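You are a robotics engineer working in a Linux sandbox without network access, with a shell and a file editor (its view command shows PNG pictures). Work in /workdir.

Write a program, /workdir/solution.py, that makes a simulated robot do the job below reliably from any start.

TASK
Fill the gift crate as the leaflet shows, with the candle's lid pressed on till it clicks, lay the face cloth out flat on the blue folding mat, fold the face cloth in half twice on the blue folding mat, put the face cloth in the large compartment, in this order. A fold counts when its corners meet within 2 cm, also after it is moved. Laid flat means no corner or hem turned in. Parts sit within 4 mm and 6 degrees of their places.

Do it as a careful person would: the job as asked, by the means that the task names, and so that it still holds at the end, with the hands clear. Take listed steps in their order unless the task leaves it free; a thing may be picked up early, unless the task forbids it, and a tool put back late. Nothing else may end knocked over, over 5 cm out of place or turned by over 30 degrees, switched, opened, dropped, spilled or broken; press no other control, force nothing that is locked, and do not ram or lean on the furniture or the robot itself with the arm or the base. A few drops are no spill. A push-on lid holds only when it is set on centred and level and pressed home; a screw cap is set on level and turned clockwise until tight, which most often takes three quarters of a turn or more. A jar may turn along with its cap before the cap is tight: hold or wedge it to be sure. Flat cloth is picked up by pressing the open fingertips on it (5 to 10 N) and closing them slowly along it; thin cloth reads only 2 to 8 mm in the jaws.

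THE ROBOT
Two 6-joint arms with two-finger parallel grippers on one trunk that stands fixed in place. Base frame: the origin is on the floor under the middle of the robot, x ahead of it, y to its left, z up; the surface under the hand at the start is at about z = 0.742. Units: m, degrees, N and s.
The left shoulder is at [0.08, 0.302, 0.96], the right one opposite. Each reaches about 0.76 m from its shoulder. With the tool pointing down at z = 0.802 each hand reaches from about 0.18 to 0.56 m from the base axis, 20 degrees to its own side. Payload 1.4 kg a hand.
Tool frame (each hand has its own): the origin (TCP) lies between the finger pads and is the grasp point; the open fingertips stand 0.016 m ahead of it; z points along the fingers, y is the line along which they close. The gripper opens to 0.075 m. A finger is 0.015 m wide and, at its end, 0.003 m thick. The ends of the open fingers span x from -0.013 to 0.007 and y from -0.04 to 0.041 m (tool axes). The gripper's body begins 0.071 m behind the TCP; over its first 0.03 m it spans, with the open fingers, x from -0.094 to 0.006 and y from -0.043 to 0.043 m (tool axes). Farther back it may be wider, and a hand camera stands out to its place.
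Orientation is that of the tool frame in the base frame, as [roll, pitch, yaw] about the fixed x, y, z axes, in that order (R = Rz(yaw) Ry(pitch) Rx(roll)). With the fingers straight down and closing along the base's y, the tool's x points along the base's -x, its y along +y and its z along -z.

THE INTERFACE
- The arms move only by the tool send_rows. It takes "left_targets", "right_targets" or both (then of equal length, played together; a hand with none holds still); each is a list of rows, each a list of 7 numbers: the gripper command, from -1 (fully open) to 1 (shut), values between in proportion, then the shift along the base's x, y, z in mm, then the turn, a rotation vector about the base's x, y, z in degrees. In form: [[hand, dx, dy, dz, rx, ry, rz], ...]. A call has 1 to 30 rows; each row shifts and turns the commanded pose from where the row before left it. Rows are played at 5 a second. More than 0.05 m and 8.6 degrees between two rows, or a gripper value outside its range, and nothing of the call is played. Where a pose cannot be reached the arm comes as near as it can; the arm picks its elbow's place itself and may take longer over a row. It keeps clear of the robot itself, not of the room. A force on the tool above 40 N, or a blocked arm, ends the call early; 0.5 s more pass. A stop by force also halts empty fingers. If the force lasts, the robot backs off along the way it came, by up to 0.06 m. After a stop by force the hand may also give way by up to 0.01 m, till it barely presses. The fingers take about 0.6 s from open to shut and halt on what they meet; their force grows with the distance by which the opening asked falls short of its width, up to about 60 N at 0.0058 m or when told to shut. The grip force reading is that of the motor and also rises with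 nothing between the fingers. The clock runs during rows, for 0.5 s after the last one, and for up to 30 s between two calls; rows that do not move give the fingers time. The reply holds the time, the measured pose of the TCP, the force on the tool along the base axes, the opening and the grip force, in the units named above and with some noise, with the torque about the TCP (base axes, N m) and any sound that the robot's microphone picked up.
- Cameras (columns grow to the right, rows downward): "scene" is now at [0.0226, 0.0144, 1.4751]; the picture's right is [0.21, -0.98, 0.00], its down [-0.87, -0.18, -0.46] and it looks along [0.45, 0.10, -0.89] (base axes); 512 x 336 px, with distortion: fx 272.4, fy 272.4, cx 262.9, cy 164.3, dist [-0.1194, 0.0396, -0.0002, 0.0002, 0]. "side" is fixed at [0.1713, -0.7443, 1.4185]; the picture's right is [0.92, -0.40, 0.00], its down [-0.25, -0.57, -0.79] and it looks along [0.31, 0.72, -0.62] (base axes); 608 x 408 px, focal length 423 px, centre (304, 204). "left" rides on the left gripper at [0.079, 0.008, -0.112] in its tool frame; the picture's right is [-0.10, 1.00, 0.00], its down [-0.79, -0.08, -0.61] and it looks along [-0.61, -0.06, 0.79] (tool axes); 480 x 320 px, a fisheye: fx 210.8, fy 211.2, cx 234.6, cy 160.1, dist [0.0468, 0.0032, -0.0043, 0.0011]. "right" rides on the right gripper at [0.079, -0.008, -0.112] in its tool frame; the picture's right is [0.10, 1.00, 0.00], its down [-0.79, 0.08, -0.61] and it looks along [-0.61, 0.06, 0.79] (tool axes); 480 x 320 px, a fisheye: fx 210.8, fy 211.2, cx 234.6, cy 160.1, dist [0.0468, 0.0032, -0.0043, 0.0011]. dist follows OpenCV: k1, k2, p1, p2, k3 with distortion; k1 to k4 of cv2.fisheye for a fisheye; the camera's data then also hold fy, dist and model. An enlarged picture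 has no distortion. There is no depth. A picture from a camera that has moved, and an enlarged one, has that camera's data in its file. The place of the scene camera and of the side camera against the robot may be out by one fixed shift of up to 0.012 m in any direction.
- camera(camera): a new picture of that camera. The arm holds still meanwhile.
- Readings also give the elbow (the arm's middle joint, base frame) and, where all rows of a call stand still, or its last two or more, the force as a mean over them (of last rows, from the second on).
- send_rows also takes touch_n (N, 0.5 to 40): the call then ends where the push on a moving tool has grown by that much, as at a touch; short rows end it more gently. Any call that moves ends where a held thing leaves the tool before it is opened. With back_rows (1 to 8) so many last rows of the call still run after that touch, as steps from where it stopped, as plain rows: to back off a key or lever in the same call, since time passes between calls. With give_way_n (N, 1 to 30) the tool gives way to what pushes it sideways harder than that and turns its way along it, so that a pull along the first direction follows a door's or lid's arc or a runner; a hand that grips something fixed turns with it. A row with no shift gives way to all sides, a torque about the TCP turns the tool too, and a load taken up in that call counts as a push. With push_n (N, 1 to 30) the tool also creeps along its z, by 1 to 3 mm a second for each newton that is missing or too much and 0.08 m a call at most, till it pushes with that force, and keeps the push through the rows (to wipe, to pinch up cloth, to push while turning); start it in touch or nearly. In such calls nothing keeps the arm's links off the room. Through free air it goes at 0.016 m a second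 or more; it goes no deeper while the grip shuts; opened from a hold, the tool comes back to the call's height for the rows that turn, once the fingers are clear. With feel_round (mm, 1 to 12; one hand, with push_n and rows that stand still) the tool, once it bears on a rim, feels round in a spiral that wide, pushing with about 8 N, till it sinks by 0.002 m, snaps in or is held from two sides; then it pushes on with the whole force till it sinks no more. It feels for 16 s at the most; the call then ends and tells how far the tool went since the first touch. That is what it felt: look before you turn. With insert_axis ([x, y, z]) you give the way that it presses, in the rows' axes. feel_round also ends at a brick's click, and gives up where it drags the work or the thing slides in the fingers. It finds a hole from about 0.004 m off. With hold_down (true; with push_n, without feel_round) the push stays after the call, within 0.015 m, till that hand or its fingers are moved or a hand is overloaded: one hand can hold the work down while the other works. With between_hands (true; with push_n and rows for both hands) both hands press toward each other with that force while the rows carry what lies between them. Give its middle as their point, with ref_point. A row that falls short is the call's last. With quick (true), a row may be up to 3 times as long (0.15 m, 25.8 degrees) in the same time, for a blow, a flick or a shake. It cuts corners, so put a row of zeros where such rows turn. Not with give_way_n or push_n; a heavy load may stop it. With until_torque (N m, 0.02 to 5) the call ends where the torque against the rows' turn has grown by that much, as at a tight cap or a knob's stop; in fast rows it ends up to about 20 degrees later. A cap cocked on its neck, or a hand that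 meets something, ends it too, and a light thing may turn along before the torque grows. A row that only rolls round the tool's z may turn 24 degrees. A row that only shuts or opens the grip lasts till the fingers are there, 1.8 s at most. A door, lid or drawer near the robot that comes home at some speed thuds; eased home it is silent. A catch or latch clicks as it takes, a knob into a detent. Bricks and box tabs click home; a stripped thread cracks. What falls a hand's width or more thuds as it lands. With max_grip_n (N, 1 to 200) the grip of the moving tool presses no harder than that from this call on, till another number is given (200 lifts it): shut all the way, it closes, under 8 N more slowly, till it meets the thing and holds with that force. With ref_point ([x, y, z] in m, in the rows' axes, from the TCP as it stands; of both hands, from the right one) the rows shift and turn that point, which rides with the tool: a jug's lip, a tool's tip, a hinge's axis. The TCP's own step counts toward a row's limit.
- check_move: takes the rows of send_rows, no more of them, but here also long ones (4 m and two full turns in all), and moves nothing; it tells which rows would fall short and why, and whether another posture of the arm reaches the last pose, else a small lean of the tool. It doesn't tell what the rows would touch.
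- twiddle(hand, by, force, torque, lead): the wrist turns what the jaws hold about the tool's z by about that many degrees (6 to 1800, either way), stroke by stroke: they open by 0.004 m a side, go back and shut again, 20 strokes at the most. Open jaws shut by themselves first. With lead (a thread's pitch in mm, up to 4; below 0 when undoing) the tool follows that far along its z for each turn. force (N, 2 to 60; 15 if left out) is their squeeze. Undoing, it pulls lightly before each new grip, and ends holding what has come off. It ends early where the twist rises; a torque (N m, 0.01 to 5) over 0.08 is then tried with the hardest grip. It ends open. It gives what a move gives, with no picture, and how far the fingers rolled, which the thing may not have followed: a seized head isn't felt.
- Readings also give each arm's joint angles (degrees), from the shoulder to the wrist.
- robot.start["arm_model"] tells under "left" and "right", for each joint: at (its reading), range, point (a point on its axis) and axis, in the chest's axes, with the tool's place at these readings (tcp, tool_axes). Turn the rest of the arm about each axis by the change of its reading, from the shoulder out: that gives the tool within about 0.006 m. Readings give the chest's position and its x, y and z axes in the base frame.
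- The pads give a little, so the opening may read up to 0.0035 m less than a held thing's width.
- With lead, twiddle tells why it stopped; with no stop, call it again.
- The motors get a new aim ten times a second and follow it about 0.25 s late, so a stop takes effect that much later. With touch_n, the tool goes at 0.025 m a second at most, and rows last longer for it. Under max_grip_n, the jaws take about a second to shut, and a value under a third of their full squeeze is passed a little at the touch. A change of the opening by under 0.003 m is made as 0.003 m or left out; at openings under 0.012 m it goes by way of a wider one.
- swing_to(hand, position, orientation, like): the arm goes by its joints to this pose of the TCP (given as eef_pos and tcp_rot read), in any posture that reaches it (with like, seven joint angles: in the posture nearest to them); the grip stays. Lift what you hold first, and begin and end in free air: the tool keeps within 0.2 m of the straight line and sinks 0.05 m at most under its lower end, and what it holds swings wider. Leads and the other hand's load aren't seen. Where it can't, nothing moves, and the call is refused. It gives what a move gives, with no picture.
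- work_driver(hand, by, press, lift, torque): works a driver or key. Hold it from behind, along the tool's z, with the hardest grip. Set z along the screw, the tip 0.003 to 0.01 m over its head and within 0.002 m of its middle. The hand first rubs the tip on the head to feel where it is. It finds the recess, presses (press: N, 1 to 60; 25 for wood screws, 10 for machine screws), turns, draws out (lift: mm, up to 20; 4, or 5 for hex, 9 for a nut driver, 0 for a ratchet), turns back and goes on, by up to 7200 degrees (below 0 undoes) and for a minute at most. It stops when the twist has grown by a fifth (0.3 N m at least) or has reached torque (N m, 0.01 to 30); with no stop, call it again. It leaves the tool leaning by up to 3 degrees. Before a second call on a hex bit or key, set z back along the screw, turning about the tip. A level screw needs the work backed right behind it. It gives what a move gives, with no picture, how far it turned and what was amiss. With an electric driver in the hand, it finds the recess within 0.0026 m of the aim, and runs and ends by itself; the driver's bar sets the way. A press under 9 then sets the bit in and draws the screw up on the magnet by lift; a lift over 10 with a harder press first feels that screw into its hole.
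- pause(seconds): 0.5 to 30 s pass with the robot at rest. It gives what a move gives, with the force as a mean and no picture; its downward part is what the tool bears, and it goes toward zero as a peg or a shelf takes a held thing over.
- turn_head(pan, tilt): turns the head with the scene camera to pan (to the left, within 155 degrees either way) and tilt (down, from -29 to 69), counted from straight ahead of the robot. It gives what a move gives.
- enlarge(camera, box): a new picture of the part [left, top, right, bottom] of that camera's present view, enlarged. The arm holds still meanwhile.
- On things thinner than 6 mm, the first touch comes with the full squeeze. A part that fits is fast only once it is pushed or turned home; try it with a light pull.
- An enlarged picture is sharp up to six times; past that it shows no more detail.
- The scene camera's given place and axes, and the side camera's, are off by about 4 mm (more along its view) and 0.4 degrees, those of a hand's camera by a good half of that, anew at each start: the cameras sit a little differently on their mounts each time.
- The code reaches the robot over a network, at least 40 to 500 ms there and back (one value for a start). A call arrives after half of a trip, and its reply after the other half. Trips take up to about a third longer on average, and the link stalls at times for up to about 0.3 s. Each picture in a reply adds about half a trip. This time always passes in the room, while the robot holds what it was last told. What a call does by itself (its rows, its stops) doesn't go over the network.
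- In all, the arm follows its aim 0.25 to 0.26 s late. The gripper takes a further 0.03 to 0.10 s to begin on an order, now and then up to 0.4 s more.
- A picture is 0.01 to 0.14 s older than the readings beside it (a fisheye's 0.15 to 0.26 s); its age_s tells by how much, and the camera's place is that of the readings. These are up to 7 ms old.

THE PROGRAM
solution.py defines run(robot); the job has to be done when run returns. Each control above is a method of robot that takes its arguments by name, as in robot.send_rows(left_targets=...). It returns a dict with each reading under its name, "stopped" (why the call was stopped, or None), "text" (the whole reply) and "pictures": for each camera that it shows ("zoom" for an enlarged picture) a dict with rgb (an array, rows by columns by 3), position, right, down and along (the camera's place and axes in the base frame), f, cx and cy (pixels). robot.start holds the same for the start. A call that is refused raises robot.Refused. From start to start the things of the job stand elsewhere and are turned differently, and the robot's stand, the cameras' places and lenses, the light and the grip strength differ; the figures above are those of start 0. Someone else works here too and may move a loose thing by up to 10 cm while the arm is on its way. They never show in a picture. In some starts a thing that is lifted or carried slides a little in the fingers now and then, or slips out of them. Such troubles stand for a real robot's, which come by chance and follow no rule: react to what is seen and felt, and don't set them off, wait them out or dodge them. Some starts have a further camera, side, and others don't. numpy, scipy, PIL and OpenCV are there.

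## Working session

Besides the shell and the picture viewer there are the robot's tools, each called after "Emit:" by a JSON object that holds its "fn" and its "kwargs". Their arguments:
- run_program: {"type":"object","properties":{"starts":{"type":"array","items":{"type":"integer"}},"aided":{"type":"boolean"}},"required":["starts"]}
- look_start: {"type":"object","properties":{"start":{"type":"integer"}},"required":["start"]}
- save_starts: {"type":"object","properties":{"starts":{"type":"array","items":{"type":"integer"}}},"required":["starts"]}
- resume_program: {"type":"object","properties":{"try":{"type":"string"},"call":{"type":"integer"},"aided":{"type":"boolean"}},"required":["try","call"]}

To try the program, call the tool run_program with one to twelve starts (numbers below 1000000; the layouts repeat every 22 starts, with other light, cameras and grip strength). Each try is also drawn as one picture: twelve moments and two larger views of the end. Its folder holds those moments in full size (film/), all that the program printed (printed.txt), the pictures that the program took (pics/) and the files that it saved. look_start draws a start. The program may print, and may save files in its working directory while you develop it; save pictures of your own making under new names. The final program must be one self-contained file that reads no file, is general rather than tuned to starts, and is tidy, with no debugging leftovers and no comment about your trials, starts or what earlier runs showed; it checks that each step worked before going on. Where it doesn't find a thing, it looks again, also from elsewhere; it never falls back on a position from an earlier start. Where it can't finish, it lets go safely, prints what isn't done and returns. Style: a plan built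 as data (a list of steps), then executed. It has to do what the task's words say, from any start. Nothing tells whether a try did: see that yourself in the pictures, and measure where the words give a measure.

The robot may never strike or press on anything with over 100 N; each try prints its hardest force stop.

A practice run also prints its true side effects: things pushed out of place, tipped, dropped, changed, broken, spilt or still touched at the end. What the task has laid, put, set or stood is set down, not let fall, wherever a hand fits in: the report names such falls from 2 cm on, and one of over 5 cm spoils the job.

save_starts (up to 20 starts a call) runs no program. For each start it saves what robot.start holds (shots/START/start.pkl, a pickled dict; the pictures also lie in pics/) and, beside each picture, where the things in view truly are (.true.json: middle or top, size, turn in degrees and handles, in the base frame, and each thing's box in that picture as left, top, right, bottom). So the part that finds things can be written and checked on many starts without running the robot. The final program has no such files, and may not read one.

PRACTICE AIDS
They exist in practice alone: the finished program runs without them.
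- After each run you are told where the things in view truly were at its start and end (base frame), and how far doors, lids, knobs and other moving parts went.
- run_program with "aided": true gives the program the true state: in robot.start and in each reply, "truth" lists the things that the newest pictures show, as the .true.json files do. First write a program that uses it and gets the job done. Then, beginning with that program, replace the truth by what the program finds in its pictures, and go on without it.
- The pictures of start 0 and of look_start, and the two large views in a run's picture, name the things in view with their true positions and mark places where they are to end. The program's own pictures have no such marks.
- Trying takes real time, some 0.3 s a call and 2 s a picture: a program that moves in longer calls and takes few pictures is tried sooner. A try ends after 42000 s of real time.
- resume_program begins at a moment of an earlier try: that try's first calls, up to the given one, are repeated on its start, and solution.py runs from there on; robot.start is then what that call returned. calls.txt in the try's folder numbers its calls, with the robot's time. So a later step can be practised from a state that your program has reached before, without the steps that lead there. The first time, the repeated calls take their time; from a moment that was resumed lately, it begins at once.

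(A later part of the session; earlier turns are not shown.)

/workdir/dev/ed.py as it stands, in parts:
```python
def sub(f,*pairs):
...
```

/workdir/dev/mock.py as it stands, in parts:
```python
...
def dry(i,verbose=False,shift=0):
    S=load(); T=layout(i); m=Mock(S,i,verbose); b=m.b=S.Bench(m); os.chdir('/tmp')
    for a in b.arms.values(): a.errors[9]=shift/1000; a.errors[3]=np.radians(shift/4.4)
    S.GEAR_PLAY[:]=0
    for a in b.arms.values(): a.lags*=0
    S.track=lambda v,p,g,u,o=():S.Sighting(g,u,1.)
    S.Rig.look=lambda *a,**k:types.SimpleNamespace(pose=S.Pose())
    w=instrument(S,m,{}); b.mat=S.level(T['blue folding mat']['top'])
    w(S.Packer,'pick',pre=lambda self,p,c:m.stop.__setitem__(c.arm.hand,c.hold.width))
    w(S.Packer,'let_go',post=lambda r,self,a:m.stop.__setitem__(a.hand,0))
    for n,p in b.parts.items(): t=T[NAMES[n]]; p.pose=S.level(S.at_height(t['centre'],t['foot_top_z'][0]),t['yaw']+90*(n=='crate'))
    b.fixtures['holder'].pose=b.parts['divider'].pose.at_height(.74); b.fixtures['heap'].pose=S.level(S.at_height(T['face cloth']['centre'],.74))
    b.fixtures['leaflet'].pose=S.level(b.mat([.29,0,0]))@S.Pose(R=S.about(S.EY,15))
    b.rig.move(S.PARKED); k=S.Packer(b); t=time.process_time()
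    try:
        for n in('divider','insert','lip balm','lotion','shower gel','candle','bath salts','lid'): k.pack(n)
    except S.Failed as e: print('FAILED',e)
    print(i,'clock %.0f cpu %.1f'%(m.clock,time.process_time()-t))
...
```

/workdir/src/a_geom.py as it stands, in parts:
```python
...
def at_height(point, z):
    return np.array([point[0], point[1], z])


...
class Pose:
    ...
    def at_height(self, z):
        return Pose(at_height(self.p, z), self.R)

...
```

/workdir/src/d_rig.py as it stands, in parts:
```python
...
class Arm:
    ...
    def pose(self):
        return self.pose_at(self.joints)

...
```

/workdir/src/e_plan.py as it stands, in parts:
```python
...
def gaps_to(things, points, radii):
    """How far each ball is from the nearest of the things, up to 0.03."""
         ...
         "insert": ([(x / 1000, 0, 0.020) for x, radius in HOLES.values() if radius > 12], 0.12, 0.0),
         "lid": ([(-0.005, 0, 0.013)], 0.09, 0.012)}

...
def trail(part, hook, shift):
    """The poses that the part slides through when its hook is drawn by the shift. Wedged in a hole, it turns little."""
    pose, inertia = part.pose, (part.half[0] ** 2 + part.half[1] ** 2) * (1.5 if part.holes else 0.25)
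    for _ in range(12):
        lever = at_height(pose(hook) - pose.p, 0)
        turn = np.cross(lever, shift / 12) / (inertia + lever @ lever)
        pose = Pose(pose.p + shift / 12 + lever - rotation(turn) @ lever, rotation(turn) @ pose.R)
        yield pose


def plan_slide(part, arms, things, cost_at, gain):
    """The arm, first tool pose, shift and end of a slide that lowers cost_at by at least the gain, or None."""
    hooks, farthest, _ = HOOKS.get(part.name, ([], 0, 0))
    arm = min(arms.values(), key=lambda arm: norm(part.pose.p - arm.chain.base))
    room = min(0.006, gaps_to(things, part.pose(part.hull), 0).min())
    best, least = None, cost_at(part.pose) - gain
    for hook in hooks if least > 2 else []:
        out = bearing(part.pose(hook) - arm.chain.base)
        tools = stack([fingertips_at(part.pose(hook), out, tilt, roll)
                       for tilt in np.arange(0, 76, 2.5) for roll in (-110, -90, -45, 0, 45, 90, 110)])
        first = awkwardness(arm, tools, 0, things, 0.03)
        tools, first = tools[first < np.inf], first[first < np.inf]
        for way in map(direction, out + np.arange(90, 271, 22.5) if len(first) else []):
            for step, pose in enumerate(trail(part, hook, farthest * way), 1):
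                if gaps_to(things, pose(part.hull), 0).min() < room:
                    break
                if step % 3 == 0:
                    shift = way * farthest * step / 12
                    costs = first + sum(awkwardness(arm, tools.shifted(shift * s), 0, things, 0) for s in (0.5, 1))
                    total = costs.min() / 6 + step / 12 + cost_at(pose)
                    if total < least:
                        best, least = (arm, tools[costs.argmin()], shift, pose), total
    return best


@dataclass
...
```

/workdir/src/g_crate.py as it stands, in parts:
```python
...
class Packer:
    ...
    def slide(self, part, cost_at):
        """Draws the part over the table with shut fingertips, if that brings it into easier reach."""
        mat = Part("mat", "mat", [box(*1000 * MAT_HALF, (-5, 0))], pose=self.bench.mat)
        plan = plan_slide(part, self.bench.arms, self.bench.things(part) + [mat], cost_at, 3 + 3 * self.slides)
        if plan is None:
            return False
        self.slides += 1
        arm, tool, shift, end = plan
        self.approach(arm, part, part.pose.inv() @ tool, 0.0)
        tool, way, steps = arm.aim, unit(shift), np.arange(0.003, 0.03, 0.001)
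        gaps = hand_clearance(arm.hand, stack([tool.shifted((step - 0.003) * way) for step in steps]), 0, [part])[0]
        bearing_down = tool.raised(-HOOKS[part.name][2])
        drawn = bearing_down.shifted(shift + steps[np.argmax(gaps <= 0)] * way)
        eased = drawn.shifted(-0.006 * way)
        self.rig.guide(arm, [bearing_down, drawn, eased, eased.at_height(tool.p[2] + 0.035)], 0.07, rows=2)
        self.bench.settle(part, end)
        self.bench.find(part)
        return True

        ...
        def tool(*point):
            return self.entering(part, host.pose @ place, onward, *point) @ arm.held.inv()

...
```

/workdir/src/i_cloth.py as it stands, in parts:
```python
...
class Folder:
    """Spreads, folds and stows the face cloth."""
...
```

View /workdir/view/a.png

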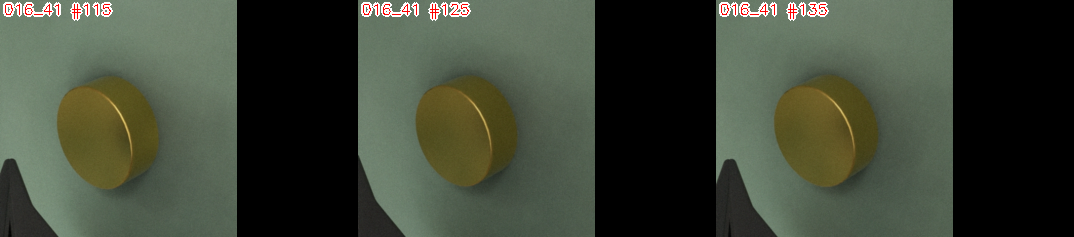

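```bash
cd /workdir/dev; python - <<'E'
from ed import sub
sub('src/e_plan.py','"lid": ([(-0.005, 0, 0.013)], 0.09, 0.012)}','"lid": ([(0.008, 0, 0.013), (0, 0, 0.013), (-0.008, 0, 0.013)], 0.06, 0.012)}',
'map(direction, out + np.arange(90, 271, 22.5) if len(first) else [])','map(direction, range(90, 271, 18) if len(first) else [])',
'room = min(0.006, gaps_to(things, part.pose(part.hull), 0).min())','room = min(0.006, gaps_to(things, part.pose(part.hull), 0).min() - 0.001)',
'''                        best, least = (arm, tools[costs.argmin()], shift, pose), total
''','''                        best, least = (arm, tools[costs.argmin()], shift, pose), total
        if best and part.round:
            break
''')
sub('src/g_crate.py',"eased.at_height(tool.p[2] + 0.035)], 0.07, rows=2)","eased.at_height(tool.p[2] + 0.035)], 0.03 if part.round else 0.07, rows=2)",
"for _ in range(12):","for _ in range(14):")
sub('dev/mock.py',"b.mat([.29,0,0])","b.mat([.29+.08*(i==19),0,0])")
E
(L="(13,19,2,6)" python mock.py -20 | uniq | cut -c1-120 > /tmp/a.txt &  L="(7,9,21,1)" python mock.py -20 | uniq | cut -c1-120; wait; cat /tmp/a.txt) 2>&1
```

```text
7 [11 23]  SLIDE insert right [-72.    2.2  20. ] [ 0.6  -0.08 -0.79] [ -37.1 -114.1    0. ] to [ 0.704 -0.531  0.74 ] -
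7 clock 300 cpu 11.4
9 [11 24]  SLIDE insert right [66.2  2.  20. ] [ 0.63 -0.11 -0.77] [-72.8 -52.9   0. ] to [ 0.672 -0.43   0.74 ] -153
9 clock 295 cpu 12.4
21 [11 22]  SLIDE insert right [28.4  6.9 20. ] [ 0.85 -0.15 -0.5 ] [-97.1 -70.5   0. ] to [ 0.662 -0.467  0.74 ] -88
21 clock 293 cpu 11.6
1 clock 289 cpu 11.6
13 [1 2]  SLIDE crate right [-108.     0.4   30. ] [ 0.17 -0.04 -0.98] [-40.   0.   0.] to [ 0.49 -0.38  0.74] 0
13 [22 45]  SLIDE insert right [65.2  2.2 20. ] [ 0.68 -0.19 -0.71] [-97.1 -70.5   0. ] to [ 0.686 -0.526  0.74 ] -159
13 [128 277]  SLIDE lid right [14.3  3.  13. ] [ 0.8   0.27 -0.54] [ -0. -60.   0.] to [ 0.725 -0.13   0.74 ] -76
13 clock 339 cpu 12.5
19 [114 242]  SLIDE lid left [ 3.  -6.7 13. ] [ 0.9  -0.08 -0.42] [-60.   0.   0.] to [0.727 0.238 0.74 ] 172
19 [117 249] HIT left crate [0.03] [-0.0059] 1
19 [117 249] HIT left divider [0.03] [-0.0059] 1
19 [117 249] HIT left insert [0.03] [-0.0059] 1
19 [117 249] HIT left shower gel [0.03] [-0.0059] 1
19 [117 249] HIT left lotion [0.03] [-0.0059] 1
19 [117 249] HIT left lip balm [0.03] [-0.0059] 1
19 [117 249] HIT left bath salts [0.03] [-0.0059] 1
19 [117 249] HIT left candle [0.03] [-0.0059] 1
19 [117 249] HIT left lid [-0.0079] [-0.0059] 1
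19 [117 249] HIT left trunk [0.03] [-0.0059] 1
19 [117 249] HIT left holder [0.03] [-0.0059] 1
19 [117 249] HIT left leaflet [0.03] [-0.0059] 1
19 [117 249] HIT left heap [0.03] [-0.0059] 1
19 [117 249] HIT left crate [0.03] [-0.0061] 1
19 [117 249] HIT left divider [0.03] [-0.0061] 1
19 [117 249] HIT left insert [0.03] [-0.0061] 1
19 [117 249] HIT left shower gel [0.03] [-0.0061] 1
19 [117 249] HIT left lotion [0.03] [-0.0061] 1
19 [117 249] HIT left lip balm [0.03] [-0.0061] 1
19 [117 249] HIT left bath salts [0.03] [-0.0061] 1
19 [117 249] HIT left candle [0.03] [-0.0061] 1
19 [117 249] HIT left lid [-0.0075] [-0.0061] 1
19 [117 249] HIT left trunk [0.03] [-0.0061] 1
19 [117 249] HIT left holder [0.03] [-0.0061] 1
19 [117 249] HIT left leaflet [0.03] [-0.0061] 1
19 [117 249] HIT left heap [0.03] [-0.0061] 1
19 [117 249] HIT left crate [0.03] [-0.0061] 1
19 [117 249] HIT left divider [0.03] [-0.0061] 1
19 [117 249] HIT left insert [0.03] [-0.0061] 1
19 [117 249] HIT left shower gel [0.03] [-0.0061] 1
19 [117 249] HIT left lotion [0.03] [-0.0061] 1
19 [117 249] HIT left lip balm [0.03] [-0.0061] 1
19 [117 249] HIT left bath salts [0.03] [-0.0061] 1
19 [117 249] HIT left candle [0.03] [-0.0061] 1
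19 [117 249] HIT left lid [-0.0071] [-0.0061] 1
19 [117 249] HIT left trunk [0.03] [-0.0061] 1
19 [117 249] HIT left holder [0.03] [-0.0061] 1
19 [117 249] HIT left leaflet [0.03] [-0.0061] 1
19 [117 249] HIT left heap [0.03] [-0.0061] 1
19 [117 249] HIT left crate [0.03] [-0.0061] 1
19 [117 249] HIT left divider [0.03] [-0.0061] 1
19 [117 249] HIT left insert [0.03] [-0.0061] 1
19 [117 249] HIT left shower gel [0.03] [-0.0061] 1
19 [117 249] HIT left lotion [0.03] [-0.0061] 1
19 [117 249] HIT left lip balm [0.03] [-0.0061] 1
19 [117 249] HIT left bath salts [0.03] [-0.0061] 1
19 [117 249] HIT left candle [0.03] [-0.0061] 1
19 [117 249] HIT left lid [-0.0039] [-0.0061] 1
19 [117 249] HIT left trunk [0.03] [-0.0061] 1
19 [117 249] HIT left holder [0.03] [-0.0061] 1
19 [117 249] HIT left leaflet [0.03] [-0.0061] 1
19 [117 249] HIT left heap [0.03] [-0.0061] 1
19 [117 249] HIT left crate [0.03] [-0.0061] 1
19 [117 249] HIT left divider [0.03] [-0.0061] 1
19 [117 249] HIT left insert [0.03] [-0.0061] 1
19 [117 249] HIT left shower gel [0.03] [-0.0061] 1
19 [117 249] HIT left lotion [0.03] [-0.0061] 1
19 [117 249] HIT left lip balm [0.03] [-0.0061] 1
19 [117 249] HIT left bath salts [0.03] [-0.0061] 1
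19 [117 249] HIT left candle [0.03] [-0.0061] 1
19 [117 249] HIT left lid [-0.0021] [-0.0061] 1
19 [117 249] HIT left trunk [0.03] [-0.0061] 1
19 [117 249] HIT left holder [0.03] [-0.0061] 1
19 [117 249] HIT left leaflet [0.03] [-0.0061] 1
19 [117 249] HIT left heap [0.03] [-0.0061] 1
19 [117 249] HIT left crate [0.03] [-0.0061] 1
19 [117 249] HIT left divider [0.03] [-0.0061] 1
19 [117 249] HIT left insert [0.03] [-0.0061] 1
19 [117 249] HIT left shower gel [0.03] [-0.0061] 1
19 [117 249] HIT left lotion [0.03] [-0.0061] 1
19 [117 249] HIT left lip balm [0.03] [-0.0061] 1
19 [117 249] HIT left bath salts [0.03] [-0.0061] 1
19 [117 249] HIT left candle [0.03] [-0.0061] 1
19 [117 249] HIT left lid [0.0036] [-0.0061] 1
19 [117 249] HIT left trunk [0.03] [-0.0061] 1
19 [117 249] HIT left holder [0.03] [-0.0061] 1
19 [117 249] HIT left leaflet [0.03] [-0.0061] 1
19 [117 249] HIT left heap [0.03] [-0.0061] 1
19 [117 249] HIT left crate [0.03] [-0.0061] 1
19 [117 249] HIT left divider [0.03] [-0.0061] 1
19 [117 249] HIT left insert [0.03] [-0.0061] 1
19 [117 249] HIT left shower gel [0.03] [-0.0061] 1
19 [117 249] HIT left lotion [0.03] [-0.0061] 1
19 [117 249] HIT left lip balm [0.03] [-0.0061] 1
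19 [117 249] HIT left bath salts [0.03] [-0.0061] 1
19 [117 249] HIT left candle [0.03] [-0.0061] 1
19 [117 249] HIT left lid [0.0093] [-0.0061] 1
19 [117 249] HIT left trunk [0.03] [-0.0061] 1
19 [117 249] HIT left holder [0.03] [-0.0061] 1
19 [117 249] HIT left leaflet [0.03] [-0.0061] 1
19 [117 249] HIT left heap [0.03] [-0.0061] 1
19 [117 249] HIT left crate [0.03] [-0.0061] 1
19 [117 249] HIT left divider [0.03] [-0.0061] 1
19 [117 249] HIT left insert [0.03] [-0.0061] 1
19 [117 249] HIT left shower gel [0.03] [-0.0061] 1
19 [117 249] HIT left lotion [0.03] [-0.0061] 1
19 [117 249] HIT left lip balm [0.03] [-0.0061] 1
19 [117 249] HIT left bath salts [0.03] [-0.0061] 1
19 [117 249] HIT left candle [0.03] [-0.0061] 1
19 [117 249] HIT left lid [0.015] [-0.0061] 1
19 [117 249] HIT left trunk [0.03] [-0.0061] 1
19 [117 249] HIT left holder [0.03] [-0.0061] 1
19 [117 249] HIT left leaflet [0.03] [-0.0061] 1
19 [117 249] HIT left heap [0.03] [-0.0061] 1
19 [117 249] HIT left crate [0.03] [-0.0061] 1
19 [117 249] HIT left divider [0.03] [-0.0061] 1
19 [117 249] HIT left insert [0.03] [-0.0061] 1
19 [117 249] HIT left shower gel [0.03] [-0.0061] 1
19 [117 249] HIT left lotion [0.03] [-0.0061] 1
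19 [117 249] HIT left lip balm [0.03] [-0.0061] 1
19 [117 249] HIT left bath salts [0.03] [-0.0061] 1
19 [117 249] HIT left candle [0.03] [-0.0061] 1
19 [117 249] HIT left lid [0.0207] [-0.0061] 1
19 [117 249] HIT left trunk [0.03] [-0.0061] 1
19 [117 249] HIT left holder [0.03] [-0.0061] 1
19 [117 249] HIT left leaflet [0.03] [-0.0061] 1
19 [117 249] HIT left heap [0.03] [-0.0061] 1
19 [117 249] HIT left crate [0.03] [-0.0061] 1
19 [117 249] HIT left divider [0.03] [-0.0061] 1
19 [117 249] HIT left insert [0.03] [-0.0061] 1
19 [117 249] HIT left shower gel [0.03] [-0.0061] 1
19 [117 249] HIT left lotion [0.03] [-0.0061] 1
19 [117 249] HIT left lip balm [0.03] [-0.0061] 1
19 [117 249] HIT left bath salts [0.03] [-0.0061] 1
19 [117 249] HIT left candle [0.03] [-0.0061] 1
19 [117 249] HIT left lid [0.0264] [-0.0061] 1
19 [117 249] HIT left trunk [0.03] [-0.0061] 1
19 [117 249] HIT left holder [0.03] [-0.0061] 1
19 [117 249] HIT left leaflet [0.03] [-0.0061] 1
19 [117 249] HIT left heap [0.03] [-0.0061] 1
19 [117 249] HIT left crate [0.03] [-0.0061] 1
19 [117 249] HIT left divider [0.03] [-0.0061] 1
19 [117 249] HIT left insert [0.03] [-0.0061] 1
19 [117 249] HIT left shower gel [0.03] [-0.0061] 1
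19 [117 249] HIT left lotion [0.03] [-0.0061] 1
19 [117 249] HIT left lip balm [0.03] [-0.0061] 1
19 [117 249] HIT left bath salts [0.03] [-0.0061] 1
19 [117 249] HIT left candle [0.03] [-0.0061] 1
19 [117 249] HIT left lid [0.03] [-0.0061] 1
19 [117 249] HIT left trunk [0.03] [-0.0061] 1
19 [117 249] HIT left holder [0.03] [-0.0061] 1
19 [117 249] HIT left leaflet [0.03] [-0.0061] 1
19 [117 249] HIT left heap [0.03] [-0.0061] 1
19 [117 249] HIT left crate [0.03] [-0.0061] 1
19 [117 249] HIT left divider [0.03] [-0.0061] 1
19 [117 249] HIT left insert [0.03] [-0.0061] 1
19 [117 249] HIT left shower gel [0.03] [-0.0061] 1
19 [117 249] HIT left lotion [0.03] [-0.0061] 1
19 [117 249] HIT left lip balm [0.03] [-0.0061] 1
19 [117 249] HIT left bath salts [0.03] [-0.0061] 1
19 [117 249] HIT left candle [0.03] [-0.0061] 1
19 [117 249] HIT left lid [0.03] [-0.0061] 1
19 [117 249] HIT left trunk [0.03] [-0.0061] 1
19 [117 249] HIT left holder [0.03] [-0.0061] 1
19 [117 249] HIT left leaflet [0.03] [-0.0061] 1
19 [117 249] HIT left heap [0.03] [-0.0061] 1
19 [117 249] HIT left crate [0.03] [-0.0061] 1
19 [117 249] HIT left divider [0.03] [-0.0061] 1
19 [117 249] HIT left insert [0.03] [-0.0061] 1
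19 [117 249] HIT left shower gel [0.03] [-0.0061] 1
19 [117 249] HIT left lotion [0.03] [-0.0061] 1
19 [117 249] HIT left lip balm [0.03] [-0.0061] 1
19 [117 249] HIT left bath salts [0.03] [-0.0061] 1
19 [117 249] HIT left candle [0.03] [-0.0061] 1
19 [117 249] HIT left lid [0.03] [-0.0061] 1
19 [117 249] HIT left trunk [0.03] [-0.0061] 1
19 [117 249] HIT left holder [0.03] [-0.0061] 1
19 [117 249] HIT left leaflet [0.03] [-0.0061] 1
19 [117 249] HIT left heap [0.03] [-0.0061] 1
19 [117 249] HIT left crate [0.03] [-0.0061] 1
19 [117 249] HIT left divider [0.03] [-0.0061] 1
19 [117 249] HIT left insert [0.03] [-0.0061] 1
19 [117 249] HIT left shower gel [0.03] [-0.0061] 1
19 [117 249] HIT left lotion [0.03] [-0.0061] 1
19 [117 249] HIT left lip balm [0.03] [-0.0061] 1
19 [117 249] HIT left bath salts [0.03] [-0.0061] 1
19 [117 249] HIT left candle [0.03] [-0.0061] 1
19 [117 249] HIT left lid [0.03] [-0.0061] 1
19 [117 249] HIT left trunk [0.03] [-0.0061] 1
19 [117 249] HIT left holder [0.03] [-0.0061] 1
19 [117 249] HIT left leaflet [0.03] [-0.0061] 1
19 [117 249] HIT left heap [0.03] [-0.0061] 1
19 clock 306 cpu 11.3
2 [11 24]  SLIDE insert right [-35.4   2.6  20. ] [ 0.67  0.08 -0.74] [ -37.1 -114.1    0. ] to [ 0.73  -0.343  0.74 ] -
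2 clock 301 cpu 10.9
6 [11 24]  SLIDE insert right [20.6  0.2 20. ] [ 0.73  0.09 -0.68] [ -37.1 -114.1    0. ] to [ 0.728 -0.319  0.74 ] -161
6 clock 299 cpu 11.6
```

```bash
cd /workdir && wc -l src/*.py && cat dev/x.py
```

```text
   210 src/a_geom.py
   242 src/b_view.py
   288 src/c_parts.py
   242 src/d_rig.py
   269 src/e_plan.py
   158 src/f_bench.py
   329 src/g_crate.py
    81 src/h_outline.py
   340 src/i_cloth.py
    50 src/j_main.py
  2209 total
from clothlog import *
VAR=[dict(),dict(inset2=.55),dict(lean=20,lean2=20),dict(inset2=.55,inset4=.35),dict(lean2=20,inset2=.5,bite4=.032),dict(bite2=.04)]
def whole(rec,seconds=900,troubles=9):
    b=begin(rec,seconds,troubles); say=log_cloth(rec,b); B=S.Bench; w=rec.wrap
    for n in('spread','fold','stow'): w(S.Folder,n,pre=lambda f,*a,n=n:(rec.log(n.upper(),*a),save_state(rec,b)))
    w(S.Packer,'pack',pre=lambda k,n:save_state(rec,b))
    def once(r): S.Bench=B; return b
    S.Bench=once; S.run(rec)
@trial
def run(rec):
    v=VAR[START%6]; S.TUNE.update(v); rec.log('VAR',v); whole(rec)
```

```bash
cd /workdir && cat src/j_main.py && cat src/e_plan.py
```

```text
# ---------------------------------------------------------------- the job

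GIFTS = ("lip balm", "lotion", "shower gel", "candle", "bath salts")
SETBACKS = 4


@dataclass
class Step:
    """A step of the job. Its action checks its own result; if that fails, the job goes on so many steps back."""
    words: str
    action: callable
    back: int = 0


def make_plan(bench, packer, folder):
    return [
        Step("calibrate the cameras and arms on the folding mat", bench.calibrate),
        Step("find the crate and what goes in it", bench.survey),
        Step("slide the divider into its slots", partial(packer.pack, "divider")),
        Step("lay the cork insert behind the divider", partial(packer.pack, "insert")),
        Step("find the gifts again", bench.survey),
        *(Step(f"stand the {name} in its hole", partial(packer.pack, name)) for name in GIFTS),
        Step("press the lid on the candle till it clicks", partial(packer.pack, "lid")),
        Step("lay the face cloth out flat on the mat", folder.spread),
        Step("fold the face cloth in half", partial(folder.fold, 1), back=1),
        Step("fold the face cloth in half again", partial(folder.fold, 2), back=2),
        Step("put the face cloth in the large compartment", folder.stow, back=3),
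    ]


def run(robot):
    bench = Bench(robot)
    packer, folder = Packer(bench), Folder(bench)
    plan, done, setbacks = make_plan(bench, packer, folder), 0, 0
    while done < len(plan) and setbacks < SETBACKS:
        step = plan[done]
        try:
            step.action()
            done += 1
        except Failed as failure:
            print(f"Could not {step.words}: {failure}")
            done, setbacks = done - step.back, setbacks + 1
            try:
                packer.free_hands()
                bench.travel({})
            except Failed as failure:
                print(f"Could not clear the hands: {failure}")
    print("Not done: " + "; ".join(step.words for step in plan[done:]) if done < len(plan) else "All steps are done.")


# ---------------------------------------------------------------- planning

TIP = np.array([0.003, 0.0, 0.0145])

# sections of a finger in the tool's axes, in millimetres: z, front x, back x, thickness
FINGER = ((14.5, 6, -3, 2.5), (9, 7, -8.5, 4), (4, 7, -13, 5), (-3, 7, -20, 6), (-11, 7, -27, 8),
          (-20, 9, -36, 11), (-30, 11, -46, 17), (-40, 14, -60, 24), (-55, 18, -88, 31))


def hand_balls(hand):
    """Balls that cover the shut hand: their centres, their radii, and how they move as the jaws open."""
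    balls = [(x, side * thick / 2, z, thick / 2, side / 2) for z, front, back, thick in FINGER
             for x in np.linspace(back + thick / 2.5, front - thick / 2.5, 5) for side in (-1, 1)]
    balls += [(-44 + 40 * np.cos(angle), 38 * np.sin(angle), -81, 10, 0) for angle in np.arange(14) * np.pi / 7]
    balls += [(-44, 0, z, 34, 0) for z in (-105, -145, -185)] + [(x, 0, -126, 9, 0) for x in (10, 35, 60)]
    balls += [(84, y - 8 * SIDE[hand], -124, 15, 0) for y in (-7, 7)]
    balls = np.array(balls, float)
    centres = balls[:, :3] / 1000
    return centres, balls[:, 3] / 1000 + 0.025 * np.maximum(norm(centres) - 0.03, 0), balls[:, 4:] * EY


HAND_BALLS = {hand: hand_balls(hand) for hand in HANDS}


def gaps_to(things, points, radii):
    """How far each ball is from the nearest of the things, up to 0.03."""
    radii = np.broadcast_to(radii, points.shape[:-1])
    gaps = np.full(radii.shape, 0.03)
    for thing in things:
        near = (np.abs(thing.pose.local(points) - thing.middle) - thing.half).max(-1) < radii + 0.03
        gaps[near] = np.minimum(gaps[near], thing.distance(points[near]) - radii[near])
    return gaps


def hand_clearance(hand, poses, widths, things):
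    """For each tool pose, the least gap of the fingers to the things, and of the rest of the hand also to the table."""
    centres, radii, opens = HAND_BALLS[hand]
    points = poses(centres + np.reshape(widths, (-1, 1, 1)) * opens)
    gaps, ends = gaps_to(things, points, radii), centres[:, 2] > -0.025
    return gaps[:, ends].min(1), np.minimum(gaps, points[..., 2] - radii - MAT_Z)[:, ~ends].min(1)


def awkwardness(arm, poses, widths, things, rise):
    """A cost for each tool pose: infinite where the arm can't hold it and rise from it, or the hand has no room."""
    margin = np.minimum(arm.margin(poses), arm.margin(poses.raised(rise)))
    costs, fine = np.full(len(margin), np.inf), margin > 0.3
    if fine.any():
        poses = poses[fine]
        fingers, body = hand_clearance(arm.hand, poses, np.broadcast_to(widths, fine.shape)[fine], things)
        twist = np.abs(arm.chain.inverse(poses)[0] - arm.chain.limits.mean(1))[:, 4:].sum(1)
        costs[fine] = np.where((fingers > -0.001) & (body > -0.002), 0, np.inf) + 0.25 * twist ** 2 + (
            3 * np.exp(-margin[fine] / 4) + 4 * np.exp(-fingers / 0.002) + 6 * np.exp(-body / 0.006))
    return costs


def fingertips_at(point, heading, tilt, roll=0.0):
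    """The tool's pose with the fingertips at the point, set forward so that the pads bear right above it."""
    axes = attitude(heading, tilt, roll)
    return Pose(point + 0.00019 * (tilt - 21) * direction(heading) - axes @ TIP, axes)


@dataclass
class Hold:
    """The tool's pose and tilt in a part's frame, the width between the jaws, and how much wider they may open."""
    tool: Pose
    tilt: float
    width: float
    spare: float
    cost: float


def hold_at(point, heading, tilt, width, spare, cost):
    """A hold from lengths in millimetres."""
    return Hold(fingertips_at(np.array(point) / 1000, heading, tilt), tilt, width / 1000, spare / 1000,
                cost + ((tilt - 15) / 40) ** 2)


# where round parts may be taken: height of the fingertips, width there, and a cost for a poor grip
GRIPS = {"shower gel": ((70.5, 18.6, 0.6), (46, 28, 0), (36, 28, 0.3)),
         "lotion": ((70.5, 18.6, 0.6), (46, 28, 0), (36, 28, 0.3)),
         "lip balm": ((58, 18, 0.6), (50, 18, 0), (36, 18, 0.3)),
         "bath salts": ((53, 34, 0.8), (47, 34, 0), (34, 34, 0.3)),
         "candle": ((38, 35.2, 3), (28, 38, 0.6), (24, 38, 0)),
         "lid": ((6.5, 39.2, 1.5), (4, 39.2, 0))}

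# where shut fingertips take hold of a part to slide it over the table, how far it may be slid, and how far they bear down
HOOKS = {"crate": ([(-0.106, 0, 0.030)], 0.040, 0.0),
         "insert": ([(x / 1000, 0, 0.020) for x, radius in HOLES.values() if radius > 12], 0.12, 0.0),
         "lid": ([(0.008, 0, 0.013), (0, 0, 0.013), (-0.008, 0, 0.013)], 0.06, 0.012)}


def holds_of(part):
    """The ways to hold the part, and the turns that leave it looking the same."""
    tilts = range(-10, 71, 5)
    if part.round:
        tilts = range(-60, 91, 10) if part.pose.lean > 45 else tilts
        holds = [hold_at((0, 0, z), 0, tilt, width, 16, cost) for z, width, cost in GRIPS[part.name] for tilt in tilts]
        return holds, range(0, 360, 10)
    if part.name == "divider":
        return [hold_at((x, 0, 34), 0, tilt, 6, 22, ((x + 35) / 15) ** 2)
                for x in range(-50, 41, 15) for tilt in range(-40, 51, 10)], (0, 180)
    webs, tilts = ((-56.4, 12, 1.5), (-8, 32, 0), (46.4, 11, 1)), np.r_[0:30:5, 30:56:2.5]
    return ([hold_at((x, 0, 16), heading, tilt, width, 14, cost)
             for x, width, cost in webs for heading in (-90, 90) for tilt in tilts[tilts <= 45]]
            + [hold_at((x, 0, 12), heading, tilt, 52, 18, (x / 70) ** 2)
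               for x in range(-75, 76, 25) for heading in (0, 180) for tilt in tilts]), (0,)


@dataclass
class Carry:
    """One carry of a part: the arm, its hold, the tool's pose in the part's frame, and where the part goes."""
    arm: Arm
    hold: Hold
    grip: Pose
    place: Pose
    final: bool


class Planner:
    """Rates the ways to take and place one part among the other things."""

    def __init__(self, part, arms, things):
        self.part, self.arms, self.things = part, arms, things
        self.holds, turns = holds_of(part)
        self.grips = (stack([level((0, 0, 0), turn) for turn in turns] * len(self.holds))
                      @ stack([hold.tool for hold in self.holds for _ in turns]))
        self.tilts = np.array([hold.tilt for hold in self.holds])
        self.widths, self.spares, self.costs = np.repeat(
            [(hold.width, hold.spare, hold.cost / 2) for hold in self.holds], len(turns), 0).T

    def rate(self, hand, pose, entries=None):
        """For each hold, the least cost and the grip that has it, with the part at the pose.

        A pose in a seat comes with the two poses from which the part enters it, with one or the other end first.
        """
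        arm, tools = self.arms[hand], pose @ self.grips
        if entries is None:
            costs = self.costs + awkwardness(arm, tools, self.widths + self.spares, self.things, 0.02)
        else:
            entering = entries[np.int_(self.grips.R[:, 0, 0] <= 0)] @ self.grips
            costs = (self.costs + awkwardness(arm, tools, self.widths + 0.004, self.things, 0)
                     + awkwardness(arm, entering, self.widths, self.things, 0.012))
        costs[np.abs(tools.R[:, 2, 1]) > 0.12] = np.inf
        costs = costs.reshape(len(self.holds), -1)
        return costs.min(1), self.grips[np.arange(len(costs)) * costs.shape[1] + costs.argmin(1)]

    def cost_to_take(self, pose):
        return min(self.rate(hand, pose)[0].min() for hand in HANDS)

    def carry(self, goal, entries, tilts, stages):
        """The first carry on the cheapest way to the goal, or None.

        The part may be retaken at the stages; its last hold should be tilted within the given span.
        """
        poses = [self.part.pose] + stages
        rated = [{hand: self.rate(hand, pose) for hand in HANDS} for pose in poses]
        seat = self.rate("right", goal, entries)
        seat[0][:] += 2 * np.abs(self.tilts - np.clip(self.tilts, *tilts))
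        best = [(np.inf, None)] * len(poses)
        for i in list(range(len(poses))) * 2 + [0]:
            ends = [(hand, poses[j], rated[j][hand], best[j][0] + 2)
                    for j in range(1, len(poses)) for hand in HANDS if j != i]
            for hand, pose, (costs, grips), onward in [("right", goal, seat, 0.0)] + ends:
                totals = rated[i][hand][0] + costs + onward
                k = totals.argmin()
                if totals[k] < best[i][0]:
                    grip = rated[i][hand][1][k]
                    place = pose @ grips[k] @ grip.inv()
                    best[i] = totals[k], Carry(self.arms[hand], self.holds[k], grip, place, pose is goal)
        return best[0][1]


def trail(part, hook, shift):
    """The poses that the part slides through when its hook is drawn by the shift. Wedged in a hole, it turns little."""
    pose, inertia = part.pose, (part.half[0] ** 2 + part.half[1] ** 2) * (1.5 if part.holes else 0.25)
    for _ in range(12):
        lever = at_height(pose(hook) - pose.p, 0)
        turn = np.cross(lever, shift / 12) / (inertia + lever @ lever)
        pose = Pose(pose.p + shift / 12 + lever - rotation(turn) @ lever, rotation(turn) @ pose.R)
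        yield pose


def plan_slide(part, arms, things, cost_at, gain):
    """The arm, first tool pose, shift and end of a slide that lowers cost_at by at least the gain, or None."""
    hooks, farthest, _ = HOOKS.get(part.name, ([], 0, 0))
    arm = min(arms.values(), key=lambda arm: norm(part.pose.p - arm.chain.base))
    room = min(0.006, gaps_to(things, part.pose(part.hull), 0).min() - 0.001)
    best, least = None, cost_at(part.pose) - gain
    for hook in hooks if least > 2 else []:
        out = bearing(part.pose(hook) - arm.chain.base)
        tools = stack([fingertips_at(part.pose(hook), out, tilt, roll)
                       for tilt in np.arange(0, 76, 2.5) for roll in (-110, -90, -45, 0, 45, 90, 110)])
        first = awkwardness(arm, tools, 0, things, 0.03)
        tools, first = tools[first < np.inf], first[first < np.inf]
        for way in map(direction, range(90, 271, 18) if len(first) else []):
            for step, pose in enumerate(trail(part, hook, farthest * way), 1):
                if gaps_to(things, pose(part.hull), 0).min() < room:
                    break
                if step % 3 == 0:
                    shift = way * farthest * step / 12
                    costs = first + sum(awkwardness(arm, tools.shifted(shift * s), 0, things, 0) for s in (0.5, 1))
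                    total = costs.min() / 6 + step / 12 + cost_at(pose)
                    if total < least:
                        best, least = (arm, tools[costs.argmin()], shift, pose), total
        if best and part.round:
            break
    return best


@dataclass
class Station:
    """A point of a stroke with cloth.

    It gives the place of the fingertips (the lower one's height), the bearing from the inner to the outer finger,
    how far the tips lean that way, by how many degrees these two may give, and the width of the jaws.
    """
    point: np.ndarray
    facing: float
    lean: float = 0.0
    give: tuple = (30, 30)
    width: float = 0.004


def plan_stroke(arm, stations, things):
    """The cost and the tool's poses of the way that keeps closest to the stations; the cost is infinite if there is none."""
    def turns(axis, angles):
        return np.array([about(axis, angle) for angle in angles])

    def follow(heading):
        total, poses, before = 0.0, [], None
        for station in stations:
            spans = [np.linspace(-give, give, 7 if give else 1) for give in station.give] + [np.arange(-20, 60, 7.5)]
            axes = (turns(UP, station.facing + spans[0])[:, None, None] @ turns(-EY, station.lean + spans[1])[:, None]
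                    @ np.array([attitude(heading, tilt) for tilt in spans[2]])).reshape(-1, 3, 3)
            choices = np.stack(np.meshgrid(*spans, indexing="ij"), -1).reshape(-1, 3)
            tools = Pose(station.point - axes @ TIP + np.abs(axes[:, 2, 1:2]) * station.width / 2 * UP, axes)
            costs = awkwardness(arm, tools, station.width, things, -0.006) + norm((choices - (0, 0, 20)) / (25, 25, 35)) ** 2
            costs += 0 if before is None else norm((choices - before) / 25) ** 2
            best = costs.argmin()
            total, before = total + costs[best], choices[best]
            poses.append(tools[best])
            if total == np.inf:
                break
        return total / len(stations), poses

    return min(map(follow, (-90, 90)), key=lambda way: way[0])


def plan_way(arm, target, things):
    """Tool poses, a row apart, of the lowest way to the target that keeps the hand and its load clear."""
    def between(a, b, stride):
        q_a, q_b = arm.joints_for(a)[0], arm.joints_for(b)[0]
        middle = arm.pose_at((q_a + q_b) / 2)
        length = max(max(norm(end.p - middle.p), end.angle_to(middle) / 175) for end in (a, b))
        return [arm.pose_at(q) for q in np.linspace(q_a, q_b, int(2 * length / stride + 1.95))]

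    start, width = arm.aim, max(arm.opening, 0.06 * (arm.load is None))
    for lift in np.arange(0, 0.2, 0.015):
        a, b = (end.at_height(max(end.p[2], min(start.p[2], target.p[2]) + lift)) for end in (start, target))
        poses = stack(between(a, b, 0.015))
        gap = np.min(hand_clearance(arm.hand, poses, width, things))
        if arm.load:
            points = poses(arm.held(arm.load.hull))
            gap = min(gap, gaps_to(things, points, 0.004).min(), points[..., 2].min() - MAT_Z)
        if gap > 0.014 and poses.p[:, 2].min() > MAT_Z + 0.025:
            break
    return [pose for ends in ((start, a), (a, b), (b, target)) for pose in between(*ends, 0.04)[1:]]
```

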